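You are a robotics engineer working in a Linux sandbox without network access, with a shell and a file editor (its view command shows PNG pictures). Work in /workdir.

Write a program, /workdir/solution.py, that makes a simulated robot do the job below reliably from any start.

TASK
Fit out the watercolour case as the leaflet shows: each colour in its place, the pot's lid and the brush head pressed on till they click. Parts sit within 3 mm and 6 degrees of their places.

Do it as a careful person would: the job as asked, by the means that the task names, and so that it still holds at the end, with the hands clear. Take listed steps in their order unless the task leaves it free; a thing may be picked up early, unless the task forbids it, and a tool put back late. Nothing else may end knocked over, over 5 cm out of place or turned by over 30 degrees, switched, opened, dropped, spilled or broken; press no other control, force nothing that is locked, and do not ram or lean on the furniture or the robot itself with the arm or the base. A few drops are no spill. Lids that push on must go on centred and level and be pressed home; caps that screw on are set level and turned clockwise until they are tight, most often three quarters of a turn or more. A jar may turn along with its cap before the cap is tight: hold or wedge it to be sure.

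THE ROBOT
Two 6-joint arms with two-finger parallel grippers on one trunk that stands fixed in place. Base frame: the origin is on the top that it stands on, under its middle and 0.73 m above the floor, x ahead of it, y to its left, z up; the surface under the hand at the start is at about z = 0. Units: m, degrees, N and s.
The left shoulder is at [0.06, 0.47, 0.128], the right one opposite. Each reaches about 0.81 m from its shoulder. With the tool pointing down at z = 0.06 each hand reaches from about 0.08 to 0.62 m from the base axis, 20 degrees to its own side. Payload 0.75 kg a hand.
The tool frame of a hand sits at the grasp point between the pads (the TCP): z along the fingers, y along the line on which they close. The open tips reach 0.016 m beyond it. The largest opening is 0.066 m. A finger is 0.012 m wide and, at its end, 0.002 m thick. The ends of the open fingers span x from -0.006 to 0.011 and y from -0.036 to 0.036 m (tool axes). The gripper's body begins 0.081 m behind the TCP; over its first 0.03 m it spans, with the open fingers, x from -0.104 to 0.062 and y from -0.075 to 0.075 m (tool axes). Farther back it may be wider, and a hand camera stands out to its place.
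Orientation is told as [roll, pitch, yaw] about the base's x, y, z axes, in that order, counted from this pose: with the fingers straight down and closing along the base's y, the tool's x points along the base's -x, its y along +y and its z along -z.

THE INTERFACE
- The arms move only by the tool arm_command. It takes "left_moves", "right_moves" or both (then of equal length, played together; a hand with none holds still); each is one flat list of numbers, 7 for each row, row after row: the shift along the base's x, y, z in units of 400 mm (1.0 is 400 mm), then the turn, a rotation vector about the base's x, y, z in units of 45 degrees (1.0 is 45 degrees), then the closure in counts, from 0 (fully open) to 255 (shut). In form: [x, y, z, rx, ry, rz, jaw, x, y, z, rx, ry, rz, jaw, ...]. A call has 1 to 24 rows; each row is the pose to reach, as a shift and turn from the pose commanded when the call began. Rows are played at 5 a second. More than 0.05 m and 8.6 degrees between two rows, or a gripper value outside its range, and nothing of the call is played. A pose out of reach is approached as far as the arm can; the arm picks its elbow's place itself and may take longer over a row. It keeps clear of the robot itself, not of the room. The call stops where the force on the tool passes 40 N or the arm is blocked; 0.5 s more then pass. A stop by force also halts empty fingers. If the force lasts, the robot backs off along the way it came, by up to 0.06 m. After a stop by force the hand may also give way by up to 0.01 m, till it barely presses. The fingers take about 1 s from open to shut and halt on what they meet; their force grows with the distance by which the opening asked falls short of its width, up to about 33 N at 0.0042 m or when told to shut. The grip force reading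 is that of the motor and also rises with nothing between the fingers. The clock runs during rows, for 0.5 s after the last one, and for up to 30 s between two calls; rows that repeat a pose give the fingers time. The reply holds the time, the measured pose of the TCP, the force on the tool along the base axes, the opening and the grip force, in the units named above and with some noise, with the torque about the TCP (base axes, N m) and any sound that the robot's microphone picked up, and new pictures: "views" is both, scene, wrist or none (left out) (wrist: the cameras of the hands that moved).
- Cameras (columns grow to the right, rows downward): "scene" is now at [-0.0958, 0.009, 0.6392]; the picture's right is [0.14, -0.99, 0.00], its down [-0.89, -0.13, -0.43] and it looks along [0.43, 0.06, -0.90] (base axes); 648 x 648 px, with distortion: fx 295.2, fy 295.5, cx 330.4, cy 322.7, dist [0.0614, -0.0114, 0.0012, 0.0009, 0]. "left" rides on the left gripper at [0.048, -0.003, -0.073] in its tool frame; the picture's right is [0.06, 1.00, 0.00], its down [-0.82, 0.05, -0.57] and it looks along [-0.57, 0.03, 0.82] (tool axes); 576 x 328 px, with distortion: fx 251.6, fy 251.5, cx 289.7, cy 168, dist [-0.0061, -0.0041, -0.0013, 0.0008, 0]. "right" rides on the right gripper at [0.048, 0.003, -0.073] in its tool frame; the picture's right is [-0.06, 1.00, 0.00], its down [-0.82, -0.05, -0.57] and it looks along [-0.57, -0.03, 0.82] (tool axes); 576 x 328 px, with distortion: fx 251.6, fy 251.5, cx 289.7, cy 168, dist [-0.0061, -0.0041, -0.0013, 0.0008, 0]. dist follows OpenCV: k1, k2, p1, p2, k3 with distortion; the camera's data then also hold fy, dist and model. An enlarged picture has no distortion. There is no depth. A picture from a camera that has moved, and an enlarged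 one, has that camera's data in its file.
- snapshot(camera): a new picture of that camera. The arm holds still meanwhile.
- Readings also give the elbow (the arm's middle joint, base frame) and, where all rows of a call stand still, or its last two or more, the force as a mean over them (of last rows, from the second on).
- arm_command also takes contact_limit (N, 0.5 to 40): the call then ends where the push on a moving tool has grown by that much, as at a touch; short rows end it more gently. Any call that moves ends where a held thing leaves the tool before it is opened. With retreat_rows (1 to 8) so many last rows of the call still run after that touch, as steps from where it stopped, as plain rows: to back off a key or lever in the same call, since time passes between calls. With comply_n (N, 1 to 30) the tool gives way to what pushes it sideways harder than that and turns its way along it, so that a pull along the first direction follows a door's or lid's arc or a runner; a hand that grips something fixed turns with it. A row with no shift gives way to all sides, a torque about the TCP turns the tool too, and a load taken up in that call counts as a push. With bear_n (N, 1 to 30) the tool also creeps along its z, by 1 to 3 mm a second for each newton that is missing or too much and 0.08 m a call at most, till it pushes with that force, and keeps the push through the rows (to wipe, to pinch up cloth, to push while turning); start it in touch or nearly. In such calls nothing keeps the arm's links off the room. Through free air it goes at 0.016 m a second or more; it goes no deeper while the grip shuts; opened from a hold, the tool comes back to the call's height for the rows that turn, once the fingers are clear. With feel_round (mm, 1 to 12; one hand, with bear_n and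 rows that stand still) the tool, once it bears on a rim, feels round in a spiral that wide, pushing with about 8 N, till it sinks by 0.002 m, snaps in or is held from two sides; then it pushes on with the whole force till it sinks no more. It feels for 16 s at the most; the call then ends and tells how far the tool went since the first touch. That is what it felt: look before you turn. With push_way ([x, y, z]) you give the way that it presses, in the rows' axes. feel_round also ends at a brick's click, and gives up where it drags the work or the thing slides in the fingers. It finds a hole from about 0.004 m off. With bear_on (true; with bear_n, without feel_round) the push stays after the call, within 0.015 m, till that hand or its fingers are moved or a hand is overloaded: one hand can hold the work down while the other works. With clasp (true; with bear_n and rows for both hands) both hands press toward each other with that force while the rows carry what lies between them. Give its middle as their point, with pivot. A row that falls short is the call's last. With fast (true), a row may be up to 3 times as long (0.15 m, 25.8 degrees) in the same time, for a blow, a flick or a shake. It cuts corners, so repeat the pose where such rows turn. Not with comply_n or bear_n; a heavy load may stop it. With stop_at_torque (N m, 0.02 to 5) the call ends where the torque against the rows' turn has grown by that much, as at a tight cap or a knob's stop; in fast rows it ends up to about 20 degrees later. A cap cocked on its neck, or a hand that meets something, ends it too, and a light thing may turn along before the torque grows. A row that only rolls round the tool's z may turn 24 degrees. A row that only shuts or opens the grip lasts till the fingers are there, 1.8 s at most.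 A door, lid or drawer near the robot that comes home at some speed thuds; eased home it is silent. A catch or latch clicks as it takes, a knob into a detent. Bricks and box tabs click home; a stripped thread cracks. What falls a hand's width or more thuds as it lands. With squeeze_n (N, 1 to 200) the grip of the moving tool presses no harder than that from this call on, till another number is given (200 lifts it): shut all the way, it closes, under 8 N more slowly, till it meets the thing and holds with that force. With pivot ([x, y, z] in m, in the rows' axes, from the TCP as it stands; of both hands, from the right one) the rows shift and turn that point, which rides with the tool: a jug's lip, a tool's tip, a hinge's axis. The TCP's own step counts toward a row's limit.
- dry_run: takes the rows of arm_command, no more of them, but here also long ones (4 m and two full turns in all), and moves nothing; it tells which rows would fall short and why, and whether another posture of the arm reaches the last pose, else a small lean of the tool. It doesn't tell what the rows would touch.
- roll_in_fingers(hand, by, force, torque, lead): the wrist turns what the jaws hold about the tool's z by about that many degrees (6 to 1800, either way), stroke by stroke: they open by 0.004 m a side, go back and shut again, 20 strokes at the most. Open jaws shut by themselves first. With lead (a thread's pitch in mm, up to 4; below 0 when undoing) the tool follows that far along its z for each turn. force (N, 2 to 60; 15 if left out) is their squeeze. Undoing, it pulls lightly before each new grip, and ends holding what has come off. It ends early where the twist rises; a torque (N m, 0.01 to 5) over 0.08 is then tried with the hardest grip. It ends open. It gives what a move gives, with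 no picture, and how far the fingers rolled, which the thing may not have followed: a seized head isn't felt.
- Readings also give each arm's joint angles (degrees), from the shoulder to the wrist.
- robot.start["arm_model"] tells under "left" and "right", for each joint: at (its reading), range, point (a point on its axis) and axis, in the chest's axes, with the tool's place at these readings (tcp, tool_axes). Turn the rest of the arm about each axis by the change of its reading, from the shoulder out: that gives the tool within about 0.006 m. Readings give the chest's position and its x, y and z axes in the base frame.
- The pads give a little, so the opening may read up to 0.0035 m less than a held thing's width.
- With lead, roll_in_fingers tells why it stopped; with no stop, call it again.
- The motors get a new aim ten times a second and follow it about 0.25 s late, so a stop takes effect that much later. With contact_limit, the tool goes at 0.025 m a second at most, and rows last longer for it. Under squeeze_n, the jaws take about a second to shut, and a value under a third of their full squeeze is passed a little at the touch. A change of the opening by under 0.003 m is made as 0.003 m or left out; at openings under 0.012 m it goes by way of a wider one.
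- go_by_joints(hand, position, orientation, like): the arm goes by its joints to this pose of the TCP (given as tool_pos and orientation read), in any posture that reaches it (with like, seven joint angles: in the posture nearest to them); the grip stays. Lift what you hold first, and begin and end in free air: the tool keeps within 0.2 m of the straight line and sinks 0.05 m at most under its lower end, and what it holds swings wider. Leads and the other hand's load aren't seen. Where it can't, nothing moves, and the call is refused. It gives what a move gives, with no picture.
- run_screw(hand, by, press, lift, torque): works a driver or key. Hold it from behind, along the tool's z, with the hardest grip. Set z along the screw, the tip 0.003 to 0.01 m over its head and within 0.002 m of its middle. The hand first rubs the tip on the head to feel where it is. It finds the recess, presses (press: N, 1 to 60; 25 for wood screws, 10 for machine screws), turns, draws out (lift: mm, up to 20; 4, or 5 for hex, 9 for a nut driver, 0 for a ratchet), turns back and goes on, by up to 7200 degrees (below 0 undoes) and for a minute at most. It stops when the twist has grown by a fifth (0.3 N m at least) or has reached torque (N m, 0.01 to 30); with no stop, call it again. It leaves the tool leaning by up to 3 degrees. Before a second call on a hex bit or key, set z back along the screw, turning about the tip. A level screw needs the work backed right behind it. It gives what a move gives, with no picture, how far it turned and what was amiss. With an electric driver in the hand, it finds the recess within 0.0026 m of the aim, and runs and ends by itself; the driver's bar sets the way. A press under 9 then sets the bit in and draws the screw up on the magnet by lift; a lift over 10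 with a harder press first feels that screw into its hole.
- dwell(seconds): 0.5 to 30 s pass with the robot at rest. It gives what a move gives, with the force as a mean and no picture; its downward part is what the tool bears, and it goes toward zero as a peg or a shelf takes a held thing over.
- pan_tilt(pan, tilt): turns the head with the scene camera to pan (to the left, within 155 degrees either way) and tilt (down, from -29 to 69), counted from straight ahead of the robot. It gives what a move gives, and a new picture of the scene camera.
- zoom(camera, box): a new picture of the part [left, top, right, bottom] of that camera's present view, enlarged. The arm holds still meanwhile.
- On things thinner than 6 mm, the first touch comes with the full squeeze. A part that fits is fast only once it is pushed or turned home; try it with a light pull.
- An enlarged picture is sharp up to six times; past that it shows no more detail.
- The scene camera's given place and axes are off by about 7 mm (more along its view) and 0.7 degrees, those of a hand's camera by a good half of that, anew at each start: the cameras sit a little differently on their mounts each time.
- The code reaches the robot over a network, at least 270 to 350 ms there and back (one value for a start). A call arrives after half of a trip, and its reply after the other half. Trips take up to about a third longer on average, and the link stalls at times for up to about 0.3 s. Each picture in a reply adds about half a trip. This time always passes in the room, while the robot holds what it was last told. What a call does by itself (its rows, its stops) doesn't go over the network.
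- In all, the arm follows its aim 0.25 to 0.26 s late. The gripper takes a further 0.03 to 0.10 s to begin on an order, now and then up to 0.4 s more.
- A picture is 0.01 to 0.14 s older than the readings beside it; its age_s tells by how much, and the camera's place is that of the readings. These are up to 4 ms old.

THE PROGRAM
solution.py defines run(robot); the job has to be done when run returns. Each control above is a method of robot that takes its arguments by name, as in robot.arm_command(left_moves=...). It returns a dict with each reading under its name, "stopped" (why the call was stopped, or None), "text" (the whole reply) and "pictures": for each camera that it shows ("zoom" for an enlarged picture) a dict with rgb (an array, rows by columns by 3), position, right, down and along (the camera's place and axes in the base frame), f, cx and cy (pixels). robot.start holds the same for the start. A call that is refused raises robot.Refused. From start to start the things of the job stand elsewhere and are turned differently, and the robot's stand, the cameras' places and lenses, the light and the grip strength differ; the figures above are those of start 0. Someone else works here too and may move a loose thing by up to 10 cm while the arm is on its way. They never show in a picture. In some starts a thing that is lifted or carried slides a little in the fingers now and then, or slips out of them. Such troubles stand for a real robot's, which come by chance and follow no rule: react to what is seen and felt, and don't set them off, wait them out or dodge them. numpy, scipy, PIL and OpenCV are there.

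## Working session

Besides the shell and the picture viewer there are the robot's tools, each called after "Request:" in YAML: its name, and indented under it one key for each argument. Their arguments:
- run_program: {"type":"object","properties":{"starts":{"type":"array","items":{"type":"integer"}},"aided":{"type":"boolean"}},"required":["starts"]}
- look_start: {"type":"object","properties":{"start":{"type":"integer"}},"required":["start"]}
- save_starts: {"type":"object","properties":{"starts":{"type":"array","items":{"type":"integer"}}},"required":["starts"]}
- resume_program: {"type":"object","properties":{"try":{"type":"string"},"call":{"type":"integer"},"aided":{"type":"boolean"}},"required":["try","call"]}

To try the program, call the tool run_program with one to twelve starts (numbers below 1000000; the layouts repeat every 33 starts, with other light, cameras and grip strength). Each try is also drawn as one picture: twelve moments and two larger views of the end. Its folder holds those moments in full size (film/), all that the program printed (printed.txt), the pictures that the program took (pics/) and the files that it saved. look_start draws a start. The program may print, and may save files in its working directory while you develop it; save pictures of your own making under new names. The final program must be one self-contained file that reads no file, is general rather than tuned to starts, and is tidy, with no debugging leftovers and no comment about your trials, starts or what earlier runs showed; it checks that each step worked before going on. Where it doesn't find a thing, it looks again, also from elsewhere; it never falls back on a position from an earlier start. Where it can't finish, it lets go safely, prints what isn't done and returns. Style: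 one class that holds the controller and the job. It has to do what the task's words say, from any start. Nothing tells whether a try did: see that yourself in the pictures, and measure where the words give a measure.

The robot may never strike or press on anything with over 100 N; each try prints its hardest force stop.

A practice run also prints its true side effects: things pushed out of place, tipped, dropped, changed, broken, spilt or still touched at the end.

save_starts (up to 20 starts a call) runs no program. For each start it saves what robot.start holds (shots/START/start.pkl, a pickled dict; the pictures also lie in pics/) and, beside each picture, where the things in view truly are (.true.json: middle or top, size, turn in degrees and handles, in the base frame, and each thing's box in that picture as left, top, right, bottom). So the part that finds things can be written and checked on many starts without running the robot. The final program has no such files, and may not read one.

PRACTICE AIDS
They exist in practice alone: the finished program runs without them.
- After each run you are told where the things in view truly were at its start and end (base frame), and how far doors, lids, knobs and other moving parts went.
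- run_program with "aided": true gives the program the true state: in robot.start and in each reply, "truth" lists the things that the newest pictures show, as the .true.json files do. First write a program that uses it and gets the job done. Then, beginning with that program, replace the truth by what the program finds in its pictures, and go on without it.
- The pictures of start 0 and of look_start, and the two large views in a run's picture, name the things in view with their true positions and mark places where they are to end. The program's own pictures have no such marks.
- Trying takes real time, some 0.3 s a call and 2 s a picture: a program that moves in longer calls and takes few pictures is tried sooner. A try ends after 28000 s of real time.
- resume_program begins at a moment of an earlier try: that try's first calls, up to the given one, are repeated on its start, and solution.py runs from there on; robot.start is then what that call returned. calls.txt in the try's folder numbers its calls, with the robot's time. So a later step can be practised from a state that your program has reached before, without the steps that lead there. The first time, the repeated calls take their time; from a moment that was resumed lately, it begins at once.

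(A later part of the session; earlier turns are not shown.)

```bash
cd /workdir; cat src/c_vision.py src/d_gripper.py
```

```text
# ---------------------------------------------------------------- pictures

def camera_pose(picture):
    axes = np.column_stack([picture["right"], picture["down"], picture["along"]])
    return rigid(Rotation.from_matrix(axes).as_matrix(), 1000 * np.array(picture["position"]))


def make_view(picture, pose):
    rgb = np.asarray(picture["rgb"], np.float32)
    return SimpleNamespace(rgb=rgb, smooth=cv2.GaussianBlur(rgb, (0, 0), 0.7), pose=pose,
                           f=picture["f"], centre=np.array([picture["cx"], picture["cy"]]),
                           free=np.ones(rgb.shape[:2], np.uint8), white=None, shade=0)


def project(view, points):
    local = (points - view.pose[:3, 3]) @ view.pose[:3, :3]
    return view.f * local[..., :2] / np.maximum(local[..., 2:], 1) + view.centre


def sample(image, pixels):
    flat = pixels.reshape(-1, 2).astype(np.float32)
    padded = np.resize(flat, (len(flat) // 256 + 1, 256, 2))
    values = cv2.remap(image, padded, None, cv2.INTER_LINEAR, borderMode=cv2.BORDER_REPLICATE)
    return values.reshape(-1, 3)[:len(flat)].reshape(pixels.shape[:-1] + (3,))


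def in_sight(view, pixels):
    height, width = view.free.shape
    column, row = np.moveaxis(np.clip(pixels, 0, [width - 1, height - 1]).astype(int), -1, 0)
    inside = (column > 2) & (row > 2) & (column < width - 3) & (row < height - 3)
    return inside & (view.free[row, column] > 0)


def covered(points, eye, things):
    """Which points lie in or behind any of these things."""
    hidden = np.zeros(points.shape[:-1], bool)
    for thing in things:
        to_thing, half = inverse(thing.pose), thing.shape.half + [0.4, 0.4, -0.3]
        start = spin(to_thing, points) + to_thing[:3, 3]
        way = spin(to_thing, eye - points) + 1e-9
        ends = (-half - start) / way, (half - start) / way
        enter, leave = np.minimum(*ends).max(-1), np.maximum(*ends).min(-1)
        if thing.shape.is_round:
            nearest = -(start * way)[..., :2].sum(-1) / (way[..., :2] ** 2).sum(-1)
            closest = start + way * np.clip(nearest, np.maximum(enter, 0), leave)[..., None]
            leave = np.where(np.hypot(closest[..., 0], closest[..., 1]) < half[0], leave, -1)
        hidden |= np.maximum(enter, 0) < np.minimum(leave, 1)
    return hidden


def visible_edges(view, thing, others):
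    """World points, pixels, picture normals, weights and polarities of the edges in sight."""
    eye = view.pose[:3, 3]
    points, directions, weights = outline(thing.shape.edges, (inverse(thing.pose) @ view.pose)[:3, 3])
    points, directions = carry(thing.pose, points), spin(thing.pose, directions)
    pixels = project(view, points)
    tangents = unit(project(view, points + 0.1 * directions) - pixels)
    keep = (weights > 0) & in_sight(view, pixels)
    keep[keep] = ~covered(points[keep], eye, [other for other in others if other is not thing])
    normals = tangents[:, ::-1] * [-1, 1]
    return SimpleNamespace(points=points[keep], pixels=pixels[keep], normals=normals[keep],
                           weights=weights[keep], polarity=thing.shape.edges[keep, 16],
                           rows=keep, share=weights[keep].sum() / max(weights.sum(), 1e-9))


def seek_edges(view, edges, reach):
    """Offset along its normal (pixels) and strength of the picture's edge nearest to each point."""
    steps = np.arange(-reach - 2, reach + 3)
    normals = edges.normals[:, None, None]
    patch = (edges.pixels[:, None, None] + normals * steps[:, None, None]
             + normals[..., ::-1] * [1, -1] * np.array([-2, -0.7, 0.7, 2])[:, None])
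    profile = sample(view.smooth, patch).mean(2)
    change = (profile[:, 2:] - profile[:, :-2]) / 2
    strength = np.sqrt((change ** 2).mean(2))
    before, here, after = strength[:, :-2], strength[:, 1:-1], strength[:, 2:]
    peak = (here >= before) & (here > after)
    merit = peak * here / (here + 3) * np.exp(-0.5 * (steps[2:-2] / (0.6 * reach)) ** 2)
    merit *= np.where(change[:, 1:-1].sum(2) * edges.polarity[:, None] < 0, 0.3, 1)
    best = np.arange(len(merit)), merit.argmax(1)
    bend = np.minimum(before[best] - 2 * here[best] + after[best], -1e-6)
    offset = steps[2:-2][best[1]] + np.clip(0.5 * (before[best] - after[best]) / bend, -0.5, 0.5)
    return offset, here[best] * peak[best]


def pixels_per_mm(view, place):
    return view.f / max((place - view.pose[:3, 3]) @ view.pose[:3, 2], 1)


def leeway(lengths, degrees, axes=np.eye(4)):
    """Weights of a pose's prior, from the expected errors along and about the given axes."""
    spread = np.r_[np.broadcast_to(lengths, 3), DEG * np.broadcast_to(degrees, 3)]
    return np.kron(np.eye(2), axes[:3, :3].T) / spread[:, None]


def fit(view, priors, others=(), camera=None, reaches=(4, 3, 2, 2)):
    """Moves things, and the camera if it has a prior, till their edges lie on the picture's.

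    priors is a list of (thing, leeway); a thing whose leeway is None stays. Each thing gets
    .match, the share of its visible edges that were found, and .share, the share in sight.
    Returns the summed weight of the edges found.
    """
    things = [thing for thing, _ in priors]
    loose = [(item, prior, item.pose) for item, prior in [*priors, (view, camera)]
             if prior is not None]
    for reach in reaches:
        slopes, offsets, weights = [], [], []
        for thing in things:
            edges = visible_edges(view, thing, others)
            offset, strength = seek_edges(view, edges, reach)
            local = (edges.points - view.pose[:3, 3]) @ view.pose[:3, :3]
            pull = np.column_stack([edges.normals, -(edges.normals * local[:, :2]).sum(1) / local[:, 2]])
            pull = spin(view.pose, pull * view.f / local[:, 2:])
            slopes.append(np.hstack([
                np.hstack([pull, np.cross(edges.points - item.pose[:3, 3], pull)])
                * ((item is thing) - (item is view)) for item, _, _ in loose]))
            offsets.append(offset)
            weights.append(edges.weights * strength ** 2 / (strength ** 2 + 2))
        slopes, offsets, weights = np.vstack(slopes), np.hstack(offsets), np.hstack(weights)
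        held = np.zeros((slopes.shape[1],) * 2)
        for i, (_, prior, _) in enumerate(loose):
            held[6 * i:6 * i + 6, 6 * i:6 * i + 6] = prior.T @ prior
        drift = np.hstack([gap(item.pose, start) for item, _, start in loose])
        step = np.zeros(len(drift))
        for scale in (0.5 * reach, 0.3 * reach, 0.2 * reach, 0.2 * reach):
            robust = slopes.T * weights / (1 + ((offsets - slopes @ step) / scale) ** 2)
            step = np.linalg.solve(robust @ slopes + held, robust @ offsets - held @ drift)
        for i, (item, _, _) in enumerate(loose):
            item.pose = nudged(item.pose, step[6 * i:6 * i + 6])
    evidence = 0
    for thing in things:
        edges = visible_edges(view, thing, others)
        tolerance = 0.6 + 0.12 * pixels_per_mm(view, thing.pose[:3, 3])
        offset, strength = seek_edges(view, edges, 2)
        found = np.exp(-0.5 * (offset / tolerance) ** 2) * np.sqrt(strength ** 2 / (strength ** 2 + 9))
        dx, dy = (edges.pixels - project(view, thing.pose[:3, 3])).T
        sector = (np.arctan2(dy, dx) * 4 / np.pi + 4).astype(int)
        totals, hits = (np.bincount(sector, edges.weights * part) + 1e-9 for part in (1, found))
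        all_round = np.exp(totals @ np.log(0.04 + 0.96 * hits / totals) / (totals.sum() + 1e-9))
        thing.match = all_round * totals.sum() / (totals.sum() + 0.06 * thing.shape.edges[:, 15].sum())
        thing.share = edges.share
        evidence += hits.sum()
    return evidence


def fit_best(view, item, starts, priors, others=(), camera=None):
    """Fits with an item (a thing or the view) at each of several starts, and keeps the best."""
    items = [view] + [thing for thing, _ in priors]
    prior = next(prior for other, prior in [*priors, (view, camera)] if other is item)
    expected, poses, results = item.pose, [other.pose for other in items], []
    for start in starts:
        for other, pose in zip(items, poses):
            other.pose = start if other is item else pose
        evidence = fit(view, priors, others, camera, (5, 4, 3, 2, 2))
        surprise = np.log1p(np.sum((prior @ gap(item.pose, expected)) ** 2) / 4)
        results.append((evidence - 3 * surprise, [dict(vars(other)) for other in items]))
    for other, state in zip(items, max(results, key=lambda result: result[0])[1]):
        vars(other).update(state)


def colour_fit(view, model, poses, others=()):
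    """How well (0 to 1) the picture has the model's colours at each pose."""
    eye, skin = view.pose[:3, 3], model.skin
    if not len(skin):
        return np.ones(len(poses))
    spots = skin[:, None, :3] + grid(*[np.linspace(-1, 1, 4)] * 2) @ skin[:, 3:9].reshape(-1, 2, 3)
    points = carry(poses, spots.reshape(-1, 3)).reshape(-1, *spots.shape)
    normals = spin(poses, np.cross(skin[:, 3:6], skin[:, 6:9]))
    pixels = project(view, points)
    facing = (unit(eye - points) * unit(normals)[:, :, None]).sum(-1)
    weights = ((facing - 0.2).clip(0) * np.linalg.norm(normals, axis=-1, keepdims=True)
               * in_sight(view, pixels) * ~covered(points, eye, others))
    painted = skin[:, 9:] == ANY_PAINT
    paints = np.array(list(PAINTS.values()))[:len(PAINTS) if painted.any() else 1]
    colours = np.where(painted, paints[:, None], skin[:, 9:])[:, None, :, None]
    seen = sample(view.smooth, pixels) / view.white
    level = (seen * unit(colours)).sum(-1)
    hue_error = np.sqrt(((seen ** 2).sum(-1) - level ** 2).clip(0)) / (0.05 + 0.06 * level)
    upness, full = unit(normals)[..., 2:].clip(0), np.linalg.norm(colours, axis=-1)
    mean = (level * weights).sum(-1, keepdims=True) / (weights.sum(-1, keepdims=True) + 1e-9)
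    mean = np.clip(mean, (0.25 + 0.45 * upness ** 2) * (1 - view.shade) * full, 1.4 * full)
    evenness = np.maximum(upness, painted[:, :1]) * (1 - 2 * view.shade)
    level_error = (level - mean) / (0.04 + mean * (0.3 - 0.22 * evenness))
    agreement = 1 / (1 + (hue_error ** 2 + level_error ** 2) ** 2 / 4)
    shares = weights / (weights.sum((1, 2), keepdims=True) + 1e-3)
    telling = (5 * shares[:, painted[:, 0]].sum((1, 2)) + ~painted.any() + view.shade).clip(0, 1)
    return (0.78 + 0.22 * telling) * (agreement * shares).sum((2, 3)).max(0)


def paint_misfits(view, pan, others):
    """How much worse than the best each paint fits a pan: on its top (row 0) or its underside (row 1)."""
    eye, place = view.pose[:3, 3], pan.pose[:3, 3]
    facing = unit(eye - place) @ pan.pose[:3, 2]
    side = 1 if facing > 0 else -1
    points = carry(pan.pose, grid(np.linspace(-6, 6, 5), np.linspace(-11, 11, 7), [7 * side]))
    pixels, upness = project(view, points), max(side * pan.pose[2, 2], 0)
    shown = in_sight(view, pixels) & ~covered(points, eye, [o for o in others if o is not pan])
    if shown.sum() < 6 or abs(facing) < max(0.25, 0.5 / pixels_per_mm(view, place)):
        return np.zeros((2, len(PAINTS)))
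    tint = np.median(sample(view.smooth, pixels[shown]), 0) / view.white + 1e-3
    sheens = np.array([0, 0.02 + 0.15 * view.shade])[:, None, None]
    paints = (0.55 + 0.5 * upness) * np.array([*PAINTS.values(), (1, 1, 1)]) + sheens
    hue_error = (tint / tint.sum() - paints / paints.sum(2, keepdims=True)) / 0.03
    level_error = np.log(tint.sum() / paints.sum(2)) / (0.5 - 0.25 * upness + 0.3 * view.shade)
    *painted, bare = np.log1p((hue_error ** 2).sum(2) + level_error ** 2).min(0)
    return np.array([painted, [bare] * len(painted)])[::side] - min(*painted, bare)


def turn_over(pan):
    """Takes the other broad face of a pan for its top."""
    pan.pose, pan.paints = pan.pose @ turn(X, np.pi), pan.paints[::-1]


def edge_maps(view, plane, cells, cell):
    """Edge strength (0 to 1) in eight directions on a square grid of a plane, 2 * cells + 1 wide."""
    fine = max(1, round(cell * pixels_per_mm(view, plane[:3, 3]) / 1.2))
    pitch, width = cell / fine, 2 * cells * fine + 1
    on_plane = np.array([[pitch, 0, -cells * cell], [0, pitch, -cells * cell], [0, 0, 0], [0, 0, 1]])
    lens = np.array([[view.f, 0, view.centre[0]], [0, view.f, view.centre[1]], [0, 0, 1]])
    warp = lens @ (inverse(view.pose) @ plane @ on_plane)[:3]
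    image, free = (cv2.warpPerspective(source, warp, (width, width),
                                       flags=cv2.INTER_LINEAR | cv2.WARP_INVERSE_MAP)
                   for source in (view.smooth, view.free))
    free = cv2.erode(free, np.ones((5, 5), np.uint8))
    dx, dy = cv2.Sobel(image, -1, 1, 0, scale=1 / 8), cv2.Sobel(image, -1, 0, 1, scale=1 / 8)
    mean = np.full((1, 3), 1 / 3, np.float32)
    xx, xy, yy = (cv2.blur(cv2.transform(a, mean), (3, 3)) for a in (dx * dx, dx * dy, dy * dy))
    maps = []
    for angle in np.arange(8) * np.pi / 8:
        cos, sin = float(np.cos(angle)), float(np.sin(angle))
        along = np.maximum(xx * cos ** 2 + 2 * xy * cos * sin + yy * sin ** 2, 0)
        clear = np.maximum(np.sqrt(np.maximum(xx + yy - along, 0)) - 1.3 * np.sqrt(along), 0)
        strength = np.where(free > 0, clear / (clear + 1.5), np.float32(0.2))
        maps.append(cv2.GaussianBlur(strength, (0, 0), 0.45 * fine)[::fine, ::fine])
    return np.array(maps)


def search(view, edges, poses, plane, extent, cell, count=48):
    """Slides each pose within a plane, by up to extent either way, and scores its edges.

    Returns the best score at each shift, the number of the pose that has it, and the shifts.
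    """
    points, directions, weights = outline(edges, (inverse(poses) @ view.pose)[:, :3, 3])
    points, directions = carry(poses, points), spin(poses, directions)
    total = np.cumsum(weights + 1e-9, axis=1)
    marks = (np.arange(count) + 0.5) / count * total[:, -1:]
    chosen = np.arange(len(poses))[:, None], (total[:, None] < marks[..., None]).sum(2)
    source = (inverse(plane) @ view.pose)[:3, 3]
    spots = []
    for p in points[chosen], points[chosen] + 0.1 * directions[chosen]:
        ray = carry(inverse(plane), p) - source
        spots.append((source - ray * source[2] / ray[..., 2:])[..., :2] / cell)
    tangent = spots[1] - spots[0]
    sector = np.round(np.arctan2(tangent[..., 1], tangent[..., 0]) * 8 / np.pi).astype(int) % 8
    spot, slide = np.clip(np.round(spots[0]), -250, 250).astype(int), int(np.ceil(extent / cell))
    margin = np.abs(spot).max()
    maps = (1000 * edge_maps(view, plane, slide + margin, cell)).astype(np.uint16)
    span = 2 * slide + 1
    windows = sliding_window_view(maps, (span, span), axis=(1, 2))
    scores = np.array([windows[k, s[:, 1] + margin, s[:, 0] + margin].sum(0, dtype=np.uint16)
                       for k, s in zip(sector, spot)])
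    steps = cell * np.arange(-slide, slide + 1)
    shifts = steps[None, :, None] * plane[:3, 0] + steps[:, None, None] * plane[:3, 1]
    evidence = total[:, -1] / (total[:, -1] + 0.06 * edges[:, 15].sum())
    return scores * (evidence / (900 * count)).astype(np.float32)[:, None, None], shifts


def matches(view, thing, extent, turns=((0, 0, 0),), depths=(0,), others=(), count=1):
    """The best poses of a thing when moved across and along the line of sight, and by turns (degrees)."""
    edges = visible_edges(view, thing, others)
    if len(edges.points) < 8:
        return thing.pose[None]
    middle = edges.points.mean(0)
    ray = unit(middle - view.pose[:3, 3])
    across = unit(np.cross(view.pose[:3, 1], ray))
    plane = rigid(np.column_stack([across, np.cross(ray, across), ray]), middle)
    poses = all_pairs(shift(middle + np.outer(depths, ray)), turn(turns, DEG) @ shift(-middle) @ thing.pose)
    cell = max(1.2 / pixels_per_mm(view, middle), extent / 30)
    scores, shifts = search(view, thing.shape.edges[edges.rows], poses, plane, extent, cell, 64)
    best = scores.max(0)
    peaks = np.argwhere(best == cv2.dilate(best, np.ones((5, 5))))
    peaks = peaks[np.argsort(-best[tuple(peaks.T)])[:count]]
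    return np.array([shift(shifts[i, j]) @ poses[scores[:, i, j].argmax()] for i, j in peaks])


def best_of(things):
    return max(things, key=lambda thing: thing.score)


def is_likely(thing):
    return thing.score > thing.shape.sure - 0.16


def apart(thing, other):
    return np.linalg.norm((thing.pose - other.pose)[:3, 3])


# ---------------------------------------------------------------- the gripper
# The tool frame used here lies between the fingertips: z along the fingers, y across them.

TIPS = shift((4.4, 0, 16.1))
DOWN = np.diag([-1.0, 1, -1, 1])
FULL_OPENING = 66.0
TIME_LIMIT = 9000
STIFFNESS = 1000 * np.array([330, 330, 240, 60, 60, 60])
POSTURE = DEG * np.array([[-135, -95, 28, -125, 12, -166], [135, 62, 165, 125, 120, 166]])


def finger_corners(opening, depth):
    """Corners of both fingers' cross-sections this far behind the tips."""
    xs = -5 - 0.36 * min(depth, 55), 5 + 0.194 * depth
    ys = opening / 2 - 0.1 + 0.1 * depth, opening / 2 + 1.5 + 0.45 * min(depth, 65)
    return np.array([[[x, side * y, -depth] for x in xs for y in ys] for side in (1, -1)])


def finger_shape(opening):
    """The fingers' edges that the hand camera sees."""
    edges = []
    for tip, root in zip(finger_corners(opening, 0), finger_corners(opening, 28)):
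        edges += [line(tip[0], tip[2], 6, (X, X))]
        edges += [line(tip[i], root[i], 12, (X, X)) for i in (0, 2, 3)]
    return shape("fingers", (0, 0, 0), edges)


def gripper_points(opening):
    """Points on the fingers, the camera and the body, each with the room it needs (4th column)."""
    sections = np.vstack([finger_corners(opening, depth)
                          for depth in (0, 4, 8, 13, 19, 26, 35, 46, 60, 78)])
    points = np.vstack([
        sections.reshape(-1, 3), (sections[:, :2] + sections[:, 2:]).reshape(-1, 3) / 2,
        grid((30, 44, 58), (-22, 0, 22), [-87]),
        grid(np.linspace(-108, 58, 10), np.linspace(-75, 75, 9), [-97]),
        grid((-108, -25, 58), (-75, 0, 75), (-135, -180)), grid((-45, 45), (-45, 45), [-250])])
    return np.column_stack([points, np.minimum(-0.08 * points[:, 2], 12)])


def room_to_base(links, q):
    """About how much nearer the robot lets a hand come to its own arm's base."""
    spots = carry(forward(links, q) @ TIPS, np.array([[0, 34, -33], [0, -34, -33], [-13, 0, -150]]))
    base = links.shoulder * [1, 1, 0] + 20 * Z
    return (np.linalg.norm(spots - base, axis=-1) - [139, 139, 203]).min(-1)


def grasps(model):
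    """Poses of the tool in a model's frame, with the width held and a cost for each.

    Tall things are best held with a lean that lets the hand camera see their side.
    """
    sides = [0] if model.is_round else np.flatnonzero(model.half < FULL_OPENING / 2 - 5)
    found, tallness = [], min(max(model.half[2] / model.half[0] - 0.5, 0) * 2, 4)
    for side, way, angle, short in grid(sides, (1, -1), np.arange(0, 360, 7.5), (0, 2)):
        across = way * np.eye(3)[int(side)]
        towards = spin(turn(across, DEG * angle), -Z if side < 2 else X)
        axes = np.column_stack([np.cross(across, towards), across, towards])
        if way > 0 or not model.is_round:
            found.append((rigid(axes, model.grip * Z - short * towards), 2 * model.half[int(side)],
                          0.4 * short + 1.5 * (model is BLOCK and side == 0)
                          + tallness * np.clip(1 + axes[2, 0] / 0.37, 0, 1.5)))
    return SimpleNamespace(**dict(zip(("poses", "widths", "costs"), map(np.array, zip(*found)))))


def symmetries(model, step=15):
    return turn(Z, DEG * np.arange(0, 360, step if model.is_round else 180))


def nearest_twin(model, pose, like):
    """Of the poses in which a model looks the same as at pose, the one nearest to like."""
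    twins = pose @ symmetries(model, 0.25)
    return twins[(twins * like)[:, :3, :3].sum((1, 2)).argmax()]


def solid(size, pose, is_round=False):
    """An obstacle."""
    return SimpleNamespace(shape=SimpleNamespace(half=np.array(size) / 2, is_round=is_round), pose=pose)


def clearance(poses, points, obstacles):
    """For each pose, the least room that its points have to spare (40 mm at the most)."""
    room = np.full(len(poses), 40.0)
    world = carry(poses, points[:, :3]).astype(np.float32)
    low, high = world.min(1) - 52, world.max(1) + 52
    for obstacle in obstacles:
        place, half = obstacle.pose[:3, 3], obstacle.shape.half
        extent = np.abs(obstacle.pose[:3, :3]) @ half
        near = ((low < place + extent) & (high > place - extent)).all(1)
        local = np.abs((world[near] - place) @ obstacle.pose[:3, :3])
        if obstacle.shape.is_round:
            local, half = np.dstack([np.hypot(local[..., 0], local[..., 1]), local[..., 2]]), half[1:]
        beyond = local - half
        distance = np.sqrt((beyond.clip(0) ** 2).sum(2)) + np.minimum(beyond.max(2), 0)
        room[near] = np.minimum(room[near], (distance - points[:, 3]).min(1, initial=40))
    return room
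```

```bash
cd /workdir; cat src/e_job.py src/f_detect.py
```

```text
class Job:
    """The robot's controller and the job."""

    def __init__(self, robot):
        self.robot, self.troubles = robot, (RuntimeError, ValueError, robot.Refused)
        self.time = 0
        self.arms = [self.make_arm(name) for name in ("left", "right")]
        self.lenses = dict(robot.start["pictures"])
        self.scene_pose = None
        self.casts = {}
        self.board = self.case = None
        self.things, self.places, self.doubts = [], [], []
        self.grasps = {model.name: grasps(model) for model in PARTS}
        self.random = np.random.default_rng(0)

    # ------------------------------------------------------------ moving

    def make_arm(self, name):
        start = self.robot.start
        arm = SimpleNamespace(name=name, jaw=0, bias=np.zeros(6), offsets=np.zeros(6), base=np.eye(4),
                              drift=np.eye(4), held=None, grasp=None, parked=False, anchored=False, clicked=False,
                              links=arm_links(start["arm_model"][name], start["chest position"]))
        self.read(arm, start)
        arm.aim = arm.q
        arm.stated_mount = inverse(forward(arm.links, arm.q)) @ camera_pose(start["pictures"][name])
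        arm.mount = inverse(TIPS) @ arm.stated_mount
        return arm

    def read(self, arm, reply):
        rotation = Rotation.from_euler("xyz", reply[arm.name + "_orientation"], degrees=True)
        pose = rigid(rotation.as_matrix(), 1000 * np.array(reply[arm.name + "_tool_pos"])) @ DOWN
        arm.q = backward(arm.links, pose)
        arm.opening = 1000 * reply[arm.name + "_width"]
        self.time = reply["t"]
        arm.clicked |= any(sound in str(reply.get("heard")) for sound in ("snap", "click"))
        arm.force = np.array(reply.get(arm.name + "_mean force", reply[arm.name + "_contact_force"]))

    def tool(self, arm, q=None):
        """Where the tool truly is, by the calibration, when the joints read q."""
        bare = forward(arm.links, (arm.q if q is None else q) + arm.offsets)
        return arm.drift @ arm.base @ bare @ TIPS

    def joints(self, arm, tool):
        bare = inverse(arm.drift @ arm.base) @ tool @ inverse(TIPS)
        return backward(arm.links, bare) - arm.offsets

    def rows(self, arm, aims, jaw):
        start = forward(arm.links, arm.aim)
        rows = [[*(gap(pose, start) / np.repeat([400, 45 * DEG], 3)), jaw] for pose in forward(arm.links, aims)]
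        return {arm.name + "_moves": np.ravel(rows).tolist()}

    def play(self, arm, aims, **options):
        """Plays these joint aims as rows, in as many calls as needed."""
        for first in range(0, len(aims), 24):
            part = aims[first:first + 24]
            reply = self.robot.arm_command(**self.rows(arm, part, arm.jaw), views="none", **options)
            self.read(arm, reply)
            arm.aim = part[-1]
            if reply["stopped"] or "out of reach" in reply["text"]:
                arm.aim, arm.anchored = arm.q + lead(arm.q, 0) + arm.bias, False
                raise RuntimeError(reply["stopped"] or "the %s hand can't get there" % arm.name)

    def move(self, arm, path, pace=40, free=True):
        """Moves through these joint angles at pace mm a row; in free air, it learns the aims' bias."""
        path, aims = np.vstack([arm.q, path]), [arm.aim]
        for start, goal in zip(path, path[1:]):
            heading = np.sign(goal - start) * (np.abs(goal - start) > 1e-6)
            for q, share, step in ((start, 0.7, 40), (goal, 1, pace)):
                aim = q + lead(q, share * heading) + arm.bias
                poses = forward(arm.links, np.linspace(aims[-1], aim, 9))
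                steps = np.array([gap(a, b) for a, b in zip(poses, poses[1:])]).reshape(8, 2, 3)
                count = int(8 * (np.linalg.norm(steps, axis=2) / [step, 8 * DEG]).max()) + 1
                aims += [*np.linspace(aims[-1], aim, count + 1)[1:]]
        self.play(arm, np.array([*aims[1:], aim]))
        if free and arm.anchored:
            arm.bias = arm.bias + 0.4 * np.clip(goal - arm.q, -DEG, DEG)
            arm.anchored = np.abs(arm.bias).max() < 1.5 * DEG
        elif free:
            arm.aim, arm.bias = arm.q + lead(arm.q, heading), np.zeros(6)
            arm.anchored = np.abs(goal - start).max() > 3 * DEG

    def slopes(self, arm, point):
        """How a frame that rides on the tool moves (6 rows) with each joint (6 columns)."""
        here = self.tool(arm) @ point
        nearby = self.tool(arm, arm.q + 1e-4 * np.eye(6)) @ point
        return np.array([gap(near, here) for near in nearby]).T / 1e-4

    def reach(self, arm, pose, tolerance=1.0, pace=12, tries=10, upright=0.7):
        """Moves the tool straight to a pose, till it, or the foot of what it holds, is there.

        An error along the arc of the shoulder counts by the share upright.
        """
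        levers, foot = (20, 20, 20), np.eye(4)
        if arm.held:
            model = arm.held.shape
            size, foot = model.half[:2].max(), inverse(arm.grasp) @ shift(-model.half[2] * Z)
            levers = max(size / 2, 8), max(size / 2, 8), 3 if model.is_round else 0.8 * size
        weights, left = np.diag([1, 1, upright, *levers]), np.inf
        for _ in range(tries):
            start, slopes = self.tool(arm), self.slopes(arm, foot)
            weights[:2, 2] = -slopes[:2, 1] / slopes[2, 1]
            way, error = gap(pose, start), weights @ gap(pose @ foot, start @ foot)
            before, left = left, np.linalg.norm(error)
            if left < tolerance:
                break
            if left > max(5, 0.75 * before):
                raise RuntimeError("the %s hand is held up" % arm.name)
            if left < 2.5:
                path = arm.q + thrifty_step(weights @ slopes, error)
            else:
                shares = np.linspace(0, 1, 2 + int(np.linalg.norm(way[:3]) / 40))[1:]
                path = self.joints(arm, np.array([nudged(start, share * way) for share in shares]))
            self.move(arm, path, pace)

    def swung(self, arm, q, rise):
        """Joint angles that raise the tool by the shoulder alone, which scatters least sideways."""
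        lever = np.linalg.norm((self.tool(arm, q)[:3, 3] - arm.links.shoulder)[:2])
        return q - np.eye(6)[1] * rise / lever

    def grip(self, arm, opening, **options):
        arm.jaw = float(np.clip(255 * (1 - opening / FULL_OPENING), 0, 255))
        self.play(arm, np.array([arm.aim] * 2), **options)

    def raised(self, arm, pose, height):
        """Joint angles for a tool pose lifted to a height, and drawn in where that is out of reach."""
        pose = shift(max(height - pose[2, 3], 0) * Z) @ pose
        inward = unit((arm.links.shoulder - pose[:3, 3]) * [1, 1, 0])
        q = self.joints(arm, shift(np.outer(np.arange(0, 200, 4), inward)) @ pose)
        return q[np.argmax(q[:, 2] > POSTURE[0, 2] - 4 * DEG)]

    def travel(self, arm, goal):
        """Takes the tool up, across and down to a pose, on the lowest way that is clear."""
        arm.drift, arm.parked = np.eye(4), False
        start, points = self.tool(arm), gripper_points(arm.opening)
        if arm.held:
            load = carry(inverse(arm.grasp), arm.held.shape.hull)
            points = np.vstack([points, np.column_stack([load, np.zeros(len(load))])])
        obstacles, routes = self.obstacles(arm.held), []
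        for height in min(start[2, 3], goal[2, 3]) + np.arange(0, 240, 12):
            first, last = self.raised(arm, start, height), self.raised(arm, goal, height)
            halfway = self.tool(arm, (first + last) / 2)
            inward = unit(([300, 0.6 * arm.links.shoulder[1], 0] - halfway[:3, 3]) * [1, 1, 0])
            for detour in (0, 120):
                route = [first, self.raised(arm, shift(detour * inward) @ halfway, height), last]
                poses = self.tool(arm, np.linspace(route[:2], route[1:], 25).reshape(-1, 6))
                room = min(clearance(poses, points, obstacles).min(), 16)
                routes.append((height + 0.3 * detour - 40 * room, route))
            if min(routes, key=lambda entry: entry[0])[0] < height - 40 * 16:
                break
        route = min(routes, key=lambda entry: entry[0])[1]
        path = [arm.q]
        for q in [*route, self.joints(arm, goal)]:
            if np.abs(q - path[-1]).max() > 0.05 * DEG:
                path.append(q)
        self.move(arm, path[1:] or path, 30 if arm.held else 45)

    def park(self, arm):
        """Takes the arm out of the scene camera's view."""
        side = np.sign(arm.links.shoulder[1])
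        pose = shift(arm.links.shoulder + [230, 110 * side, 130]) @ turn(Z, 25 * DEG * side) @ DOWN
        if self.case:
            self.travel(arm, self.tool(arm, backward(arm.links, pose)))
        else:
            self.move(arm, backward(arm.links, pose))
        arm.parked = True

    def make_room(self, worker):
        """Parks every arm but the one that is to work."""
        for arm in self.arms:
            if arm is not worker and not arm.parked:
                self.park(arm)

    # ------------------------------------------------------------ looking

    def zoom(self, camera, pose, points):
        """An enlarged picture from the camera, which stands at pose, that takes in these points."""
        lens = self.lenses[camera]
        size = np.array(lens["rgb"].shape[1::-1])
        local = carry(inverse(pose), points)
        local[:, 2] = np.maximum(local[:, 2], 0.5 * np.abs(local[:, :2]).max(1))
        matrix = np.array([[lens["f"], 0, lens["cx"]], [0, lens["f"], lens["cy"]], [0, 0, 1]])
        pixels = cv2.projectPoints(local, np.zeros(3), np.zeros(3), matrix,
                                   np.array(lens.get("dist", np.zeros(5))))[0][:, 0]
        low, high = np.clip(pixels.min(0), 0, size), np.clip(pixels.max(0), 0, size)
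        half = size / 2 * max(((high - low) / size).max(), 1 / 6)
        middle = np.clip((low + high) / 2, half, size - half)
        box = np.r_[middle - half, middle + half].round().astype(int).tolist()
        return self.robot.zoom(camera=camera, box=box)["pictures"]["zoom"]

    def scene_view(self, centre, half):
        corners = centre + grid((-1, 1), (-1, 1), (-1, 1)) * half
        return make_view(self.zoom("scene", self.scene_pose, corners), self.scene_pose)

    def hand_view(self, arm, points):
        picture = self.zoom(arm.name, self.tool(arm) @ arm.mount, points)
        arm.q = backward(arm.links, camera_pose(picture) @ inverse(arm.stated_mount))
        view = make_view(picture, self.tool(arm) @ arm.mount)
        sections = np.hstack([finger_corners(arm.opening, depth) for depth in (0, 70)])
        for finger in carry(self.tool(arm), sections):
            hull = cv2.convexHull(project(view, finger).round().astype(np.int32))
            cv2.fillConvexPoly(view.free, hull, 0)
        view.free, view.shade = cv2.erode(view.free, np.ones((9, 9), np.uint8)), 0.45
        return view

    def find_case(self):
        """Finds the case and its board, and calibrates the scene camera on them."""
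        middle, level = np.array([380, 60, 26.0]), leeway((50, 50, 0.01), (0.01, 0.01, 10))
        for pan, tilt in ((8, 58), (0, 62), (16, 54)):
            self.scene_pose = camera_pose(self.robot.pan_tilt(pan=pan, tilt=tilt)["pictures"]["scene"])
            view = self.scene_view(middle, (220, 330, 0))
            poses = shift(middle) @ turn(Z, DEG * np.arange(-30, 31, 2))
            scores, shifts = search(view, CASE.edges, poses, shift(middle), 200, 2.5, count=64)
            best = np.unravel_index(scores.argmax(), scores.shape)
            case = SimpleNamespace(shape=CASE, pose=shift(shifts[best[1:]]) @ poses[best[0]])
            view = self.scene_view(case.pose[:3, 3], (170, 420, 0))
            fit(view, [(case, level)], camera=leeway(10, 1), reaches=(5, 4, 3, 2))
            board = SimpleNamespace(shape=BOARD, pose=case.pose @ shift(-20 * Z))
            fit(view, [(case, level), (board, level)], camera=leeway(10, 1), reaches=(5, 4, 3, 2, 2))
            self.scene_pose = view.pose
            view = self.scene_view(case.pose[:3, 3], (105, 145, 12))
            fit(view, [(case, level)], camera=leeway(1, 0.05), reaches=(5, 4, 3, 2))
            if case.match > 0.45:
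                self.case, self.board, self.scene_pose = case, board, view.pose
                self.things, self.places = [board, case], leaflet(case)
                return self.balance(view, "scene")
        raise RuntimeError("the case is not to be seen")

    def follow_case(self):
        """Measures the case anew, as it can slide in its cleats, and moves its contents along."""
        view, before = self.scene_view(self.case.pose[:3, 3], (115, 155, 12)), self.case.pose
        starts = [before, *matches(view, self.case, 15, grid([0], [0], range(-3, 4)), others=self.things)]
        starts = [shift((before - start)[2, 3] * Z) @ start for start in starts]
        fit_best(view, self.case, starts, [(self.case, leeway((5, 5, 0.01), (0.01, 0.01, 2)))], self.things)
        if self.case.match < 0.35:
            self.case.pose = before
        for place in self.places:
            if place.thing:
                place.thing.pose = self.case.pose @ inverse(before) @ place.thing.pose

    # ------------------------------------------------------------ finding parts

    def supports(self):
        return [self.board, self.case] + [place.thing for place in self.places
                                          if place.thing and place.shape is CARRIER]

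    def ground(self, points, margin=0.0):
        """Height of the table, the board, the case or a fitted carrier under these points."""
        height = np.zeros(points.shape[:-1])
        for thing in self.supports():
            local = spin(inverse(thing.pose), points - thing.pose[:3, 3])
            over = (np.abs(local[..., :2]) < thing.shape.half[:2] + margin).all(-1)
            height[over] = thing.pose[2, 3] + thing.shape.half[2]
        return height

    def balance(self, view, camera):
        """Works out how white looks in a view, from the table, the board and the case."""
        eye, pixels = view.pose[:3, 3], grid(*[np.linspace(5, size - 5, 20) for size in view.free.shape[::-1]])
        pixels = pixels[in_sight(view, pixels)]
        rays = spin(view.pose, np.column_stack([(pixels - view.centre) / view.f, np.ones(len(pixels))]))
        low, high = (eye + rays * (level - eye[2]) / rays[:, 2:] for level in (12, 39))
        height = np.where(self.ground(high) > 20, self.ground(high), self.ground(low))
        colours = np.array([np.ones(3), SLATE, WOOD, np.ones(3)])[np.digitize(height, (6, 20, 41))]
        ratios = sample(view.smooth, pixels) / colours + 1e-3
        cast = self.casts.setdefault(camera, np.median(ratios / ratios.mean(1, keepdims=True), 0))
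        level = ratios.mean(1)
        plain = np.argsort((ratios / cast).std(1) / level)[:len(level) * 2 // 3]
        view.white = cast * np.percentile(level[plain], 70)
        rim = carry(self.board.pose, grid((-1, 1), (-1, 1), [1])[[0, 1, 3, 2, 0]] * BOARD.half)
        for a, b in zip(rim, rim[1:]):
            points = np.linspace(a, b, 80)
            points = points[(points - view.pose[:3, 3]) @ view.pose[:3, 2] > 40]
            cv2.polylines(view.free, [project(view, points).round().astype(np.int32)], False, 0, 6)
        return view

    def vacant_seats(self, model):
        return [self.seat(place) for place in self.places
                if place.shape is model and place.base.thing and not place.thing]

    def settle(self, view, thing):
        """Slides a thing along its line of sight to where it rests best; returns the misfit."""
        place = thing.pose[:3, 3]
        ray = place - view.pose[:3, 3]
        hull = spin(thing.pose, thing.shape.hull)
        lows = np.arange(0, 96.0)
        places = place + np.outer((lows - hull[:, 2].min() - place[2]) / ray[2], ray)
        points = places[:, None] + hull
        sunk = (self.ground(points, -2) - points[..., 2]).max(1).clip(0)
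        flat = lies_flat(thing.pose)
        if flat:
            misfit = sunk + (lows - self.ground(places, 1)).clip(0)
        else:
            clear = points[..., 2] - self.ground(points, 2)
            raised = hull[:, 2] > hull[:, 2].min() + 8
            misfit = sunk + clear.min(1).clip(0) + 0.6 * clear[:, raised].min(1).clip(0)
        for seat in self.vacant_seats(thing.shape):
            away = np.linalg.norm(places - seat[:3, 3] - (0 if flat else 3) * Z, axis=1)
            misfit = np.where(away < (2 if flat else 4), away / 20 - 0.2, misfit)
        thing.pose = rigid(thing.pose[:3, :3], places[np.argmin(misfit - 0.001 * lows)])
        return misfit.min()

    def candidates(self, view, model, centre, extent):
        """Spots at which the picture may show this model, each with a merit and some rough poses."""
        cell = 3.0 if model is CARRIER else 2.0
        poses = attitudes(model, cell)
        upright = poses[:, 2, 2] > 0.999
        blocks = int(np.ceil(extent * max(model.half[2], 7) / view.pose[2, 3] / cell / 0.9))
        spots = []
        for offset in grid(*[(np.arange(blocks) * 2 + 1 - blocks) * extent / blocks] * 2):
            middle = np.r_[centre[:2] + offset, model.half[2]]
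            middle[2] += max(8, self.ground(middle[None])[0] - 4)
            scores, shifts = search(view, model.edges, shift(middle) @ poses, shift(middle),
                                    extent / blocks + cell, cell)
            scores[upright] *= 1.1
            best = scores.max(0)
            for i, j in np.argwhere((best == cv2.dilate(best, np.ones((7, 7)))) & (best > 0.36)):
                near = np.s_[max(i - 3, 0):i + 4, max(j - 3, 0):j + 4]
                local = scores[(slice(None), *near)].reshape(len(poses), -1)
                top = np.r_[np.argmax(local.max(1) * upright), np.argsort(-local.max(1))[:32]]
                rough = shift(middle + shifts[near].reshape(-1, 3)[local[top].argmax(1)]) @ poses[top]
                merit = local[top].max(1) * colour_fit(view, model, rough)
                chosen = np.unique(np.r_[0, 1 + np.argsort(-merit[1:])[:5]])
                spots.append(SimpleNamespace(view=view, merit=merit.max(), place=rough[merit.argmax(), :3, 3],
                                             poses=rough[chosen[merit[chosen] > 0.7 * merit.max()]]))
        return [spot for spot in spots if spot.merit > 0.25]

    def examine(self, view, model, pose, others, extent=3):
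        """Refines a rough pose, and rates (.score) how well the picture shows the model there."""
        thing = SimpleNamespace(shape=model, pose=pose, view=view, looks=0)
        scale = pixels_per_mm(view, pose[:3, 3])
        if lies_flat(pose):
            prior, turns = leeway((5, 5, 1), (0.7, 0.7, 10)), grid([0], [0], (-6, -3, 0, 3, 6))
        else:
            step = min(5, 100 / model.half.max())
            prior, turns = leeway((5, 5, 1.5), 10), step * grid(*[range(-2, 3)] * 3)
        self.settle(view, thing)
        thing.pose = matches(view, thing, extent, turns, others=others)[0]
        fit(view, [(thing, prior)], others, reaches=(round(1.5 + scale), 3, 2))
        misfit = self.settle(view, thing)
        fit(view, [(thing, prior)], others, reaches=(round(2.2 + scale / 3), 3, 2, 2))
        thing.paints = paint_misfits(view, thing, others) if model is PAN else 0
        colour = colour_fit(view, model, thing.pose[None], others)[0]
        thing.score = (thing.match * colour * min(1, thing.share + 0.3) - 0.03 * misfit
                       + 0.06 * (pose[2, 2] > 0.999) - 0.04 * (pose[2, 2] < -0.1))
        return thing

    def off_limits(self, place):
        """Whether a place belongs to the leaflet or to the neighbour's work."""
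        x, y, _ = carry(inverse(self.case.pose), place[None])[0]
        return not -428 < y < 505 or (x > 195 and abs(y) < 235)

    def overlaps(self, view, place, things):
        """Whether, in a view, one of these things takes up a place."""
        eye, supports = view.pose[:3, 3], self.supports()
        loose = [thing for thing in things if all(thing is not support for support in supports)]
        return (covered(place[None] + 10 * unit(place - eye), eye, loose)[0]
                or any(np.linalg.norm(thing.pose[:3, 3] - place) < 10 for thing in loose))

    def detect(self, spots, model, count, others):
        """The things of this model at these spots that don't overlap any other, the best first."""
        examined, kept = [], []
        for spot in sorted(spots, key=lambda spot: -spot.merit):
            sure = [thing for thing in examined if thing.score > model.sure]
            if len(examined) > 4 * count + 3 or (len(sure) >= count and len(examined) > count + 1):
                break
            if self.off_limits(spot.place) or self.overlaps(spot.view, spot.place, others + sure):
                continue
            thing = best_of(self.examine(spot.view, model, pose, others) for pose in spot.poses)
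            variants = [] if lies_flat(thing.pose) else [levelled(thing.pose)]
            if model is CARRIER:
                variants += [thing.pose @ shift(way * CELL_PITCH * X) for way in (1, -1)]
            thing = best_of([thing] + [self.examine(spot.view, model, pose, others) for pose in variants])
            if model is PAN and self.ground(thing.pose[None, :3, 3])[0] > 41 and thing.paints.max(1).min() < 0.2:
                thing.score *= 0.5  # a carrier's empty cell looks like an unpainted face
            examined.append(thing)
        for thing in sorted(examined, key=lambda thing: -thing.score):
            if thing.score > 0.3 and not self.overlaps(thing.view, thing.pose[:3, 3], others + kept):
                kept.append(thing)
        return kept

    def missing(self, model):
        """How many things of this model are still to be found."""
        wanted = max(1, sum(place.shape is model for place in self.places))
        return wanted - sum(thing.shape is model for thing in self.things)

    def collect(self, tiles, extent):
        """Adds the missing things that these (view, centre) pairs show; returns the doubtful ones.

        A tipped thing is harder to see: it counts as found if it is likely from two sides.
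        """
        doubtful = []
        for model in [model for model in PARTS if self.missing(model)]:
            spots = [spot for view, centre in tiles
                     for spot in self.candidates(view, model, centre, extent)]
            for thing in self.detect(spots, model, self.missing(model), self.things):
                twice = thing.pose[2, 2] < 0.99 and any(
                    other.shape is model and is_likely(other) and apart(other, thing) < 5
                    for other in self.doubts)
                if thing.score + 0.12 * twice > model.sure and self.missing(model):
                    self.things.append(thing)
                else:
                    doubtful.append(thing)
        self.doubts += doubtful
        return sorted(doubtful, key=lambda thing: -thing.score)

    def view_from_side(self, point, distance):
        """Aims a hand camera at a point, from a side that the scene camera misses; returns its arm."""
        away, choices = unit((point - self.scene_pose[:3, 3]) * [1, 1, 0]), []
        for arm in self.arms:
            tools = self.viewpoints(arm, point, distance)
            sides = unit((tools @ arm.mount)[:, :3, 3] - point) @ away
            costs = self.strain(arm, tools) + 8 * np.abs(sides - 0.4) + self.random.uniform(0, 3, len(tools))
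            choices += zip(costs, [arm] * len(tools), tools)
        _, arm, tool = min(choices, key=lambda choice: choice[0], default=(None,) * 3)
        if arm:
            self.make_room(arm)
            self.grip(arm, FULL_OPENING)
            self.travel(arm, tool)
        return arm

    def inspect(self, point, distance, follow_up=True):
        """Looks for the missing things around a point, and more closely at what is likely."""
        arm = self.view_from_side(point, distance)
        if arm:
            view = self.hand_view(arm, point + 0.45 * distance * grid((-1, 1), (-1, 1), [0]))
            for doubt in self.collect([(self.balance(view, arm.name), point)], 0.35 * distance)[:2]:
                if follow_up and is_likely(doubt) and self.missing(doubt.shape):
                    self.inspect(doubt.pose[:3, 3], 0.8 * distance, False)

    def scan(self, x, extent, ys):
        """Searches two rows of squares, x before and behind the case's middle, with the scene camera."""
        tiles = [(self.balance(self.scene_view(centre, (extent + 30, extent + 30, 0)), "scene"), centre)
                 for centre in carry(self.case.pose, grid((-x, x), ys, [-11]))]
        return self.collect(tiles, extent)

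    def survey(self):
        """Finds the loose parts with the scene camera; the hands' cameras settle what is doubtful."""
        self.make_room(None)
        self.follow_case()
        earlier, self.doubts = self.loose(), []
        self.things = [self.board, self.case] + [place.thing for place in self.places if place.thing]
        doubtful = self.scan(135, 135, (-300, -30, 240, 430))
        if any(self.missing(place.shape) for place in self.places):
            doubtful += self.scan(320, 70, (-350, -210, -70, 70, 210, 350))
        for hint in earlier + sorted(doubtful, key=lambda thing: -thing.score)[:12]:
            point = hint.pose[:3, 3]
            taken = any(apart(thing, hint) < 12 for thing in self.things)
            if hint.shape is not STAND and self.missing(hint.shape) and not taken:
                self.inspect(point, 260 if hint.shape is CARRIER else 190)

    def look_around(self, place):
        """Searches the whole work area with the hands' cameras for the part that belongs in a place."""
        spots = grid((-230, -115, 0, 115, 230), np.arange(460, -400, -120), [-11])
        spots[:, :2] += self.random.uniform(-25, 25, 2)
        side = 1 if place.shape is PAN else -1
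        for point in carry(self.case.pose, spots[np.argsort(-side * spots[:, 1], kind="stable")]):
            self.inspect(point, 240)
            if self.choose(place):
                return
        raise RuntimeError("the %s is not to be found" % place.name)
```

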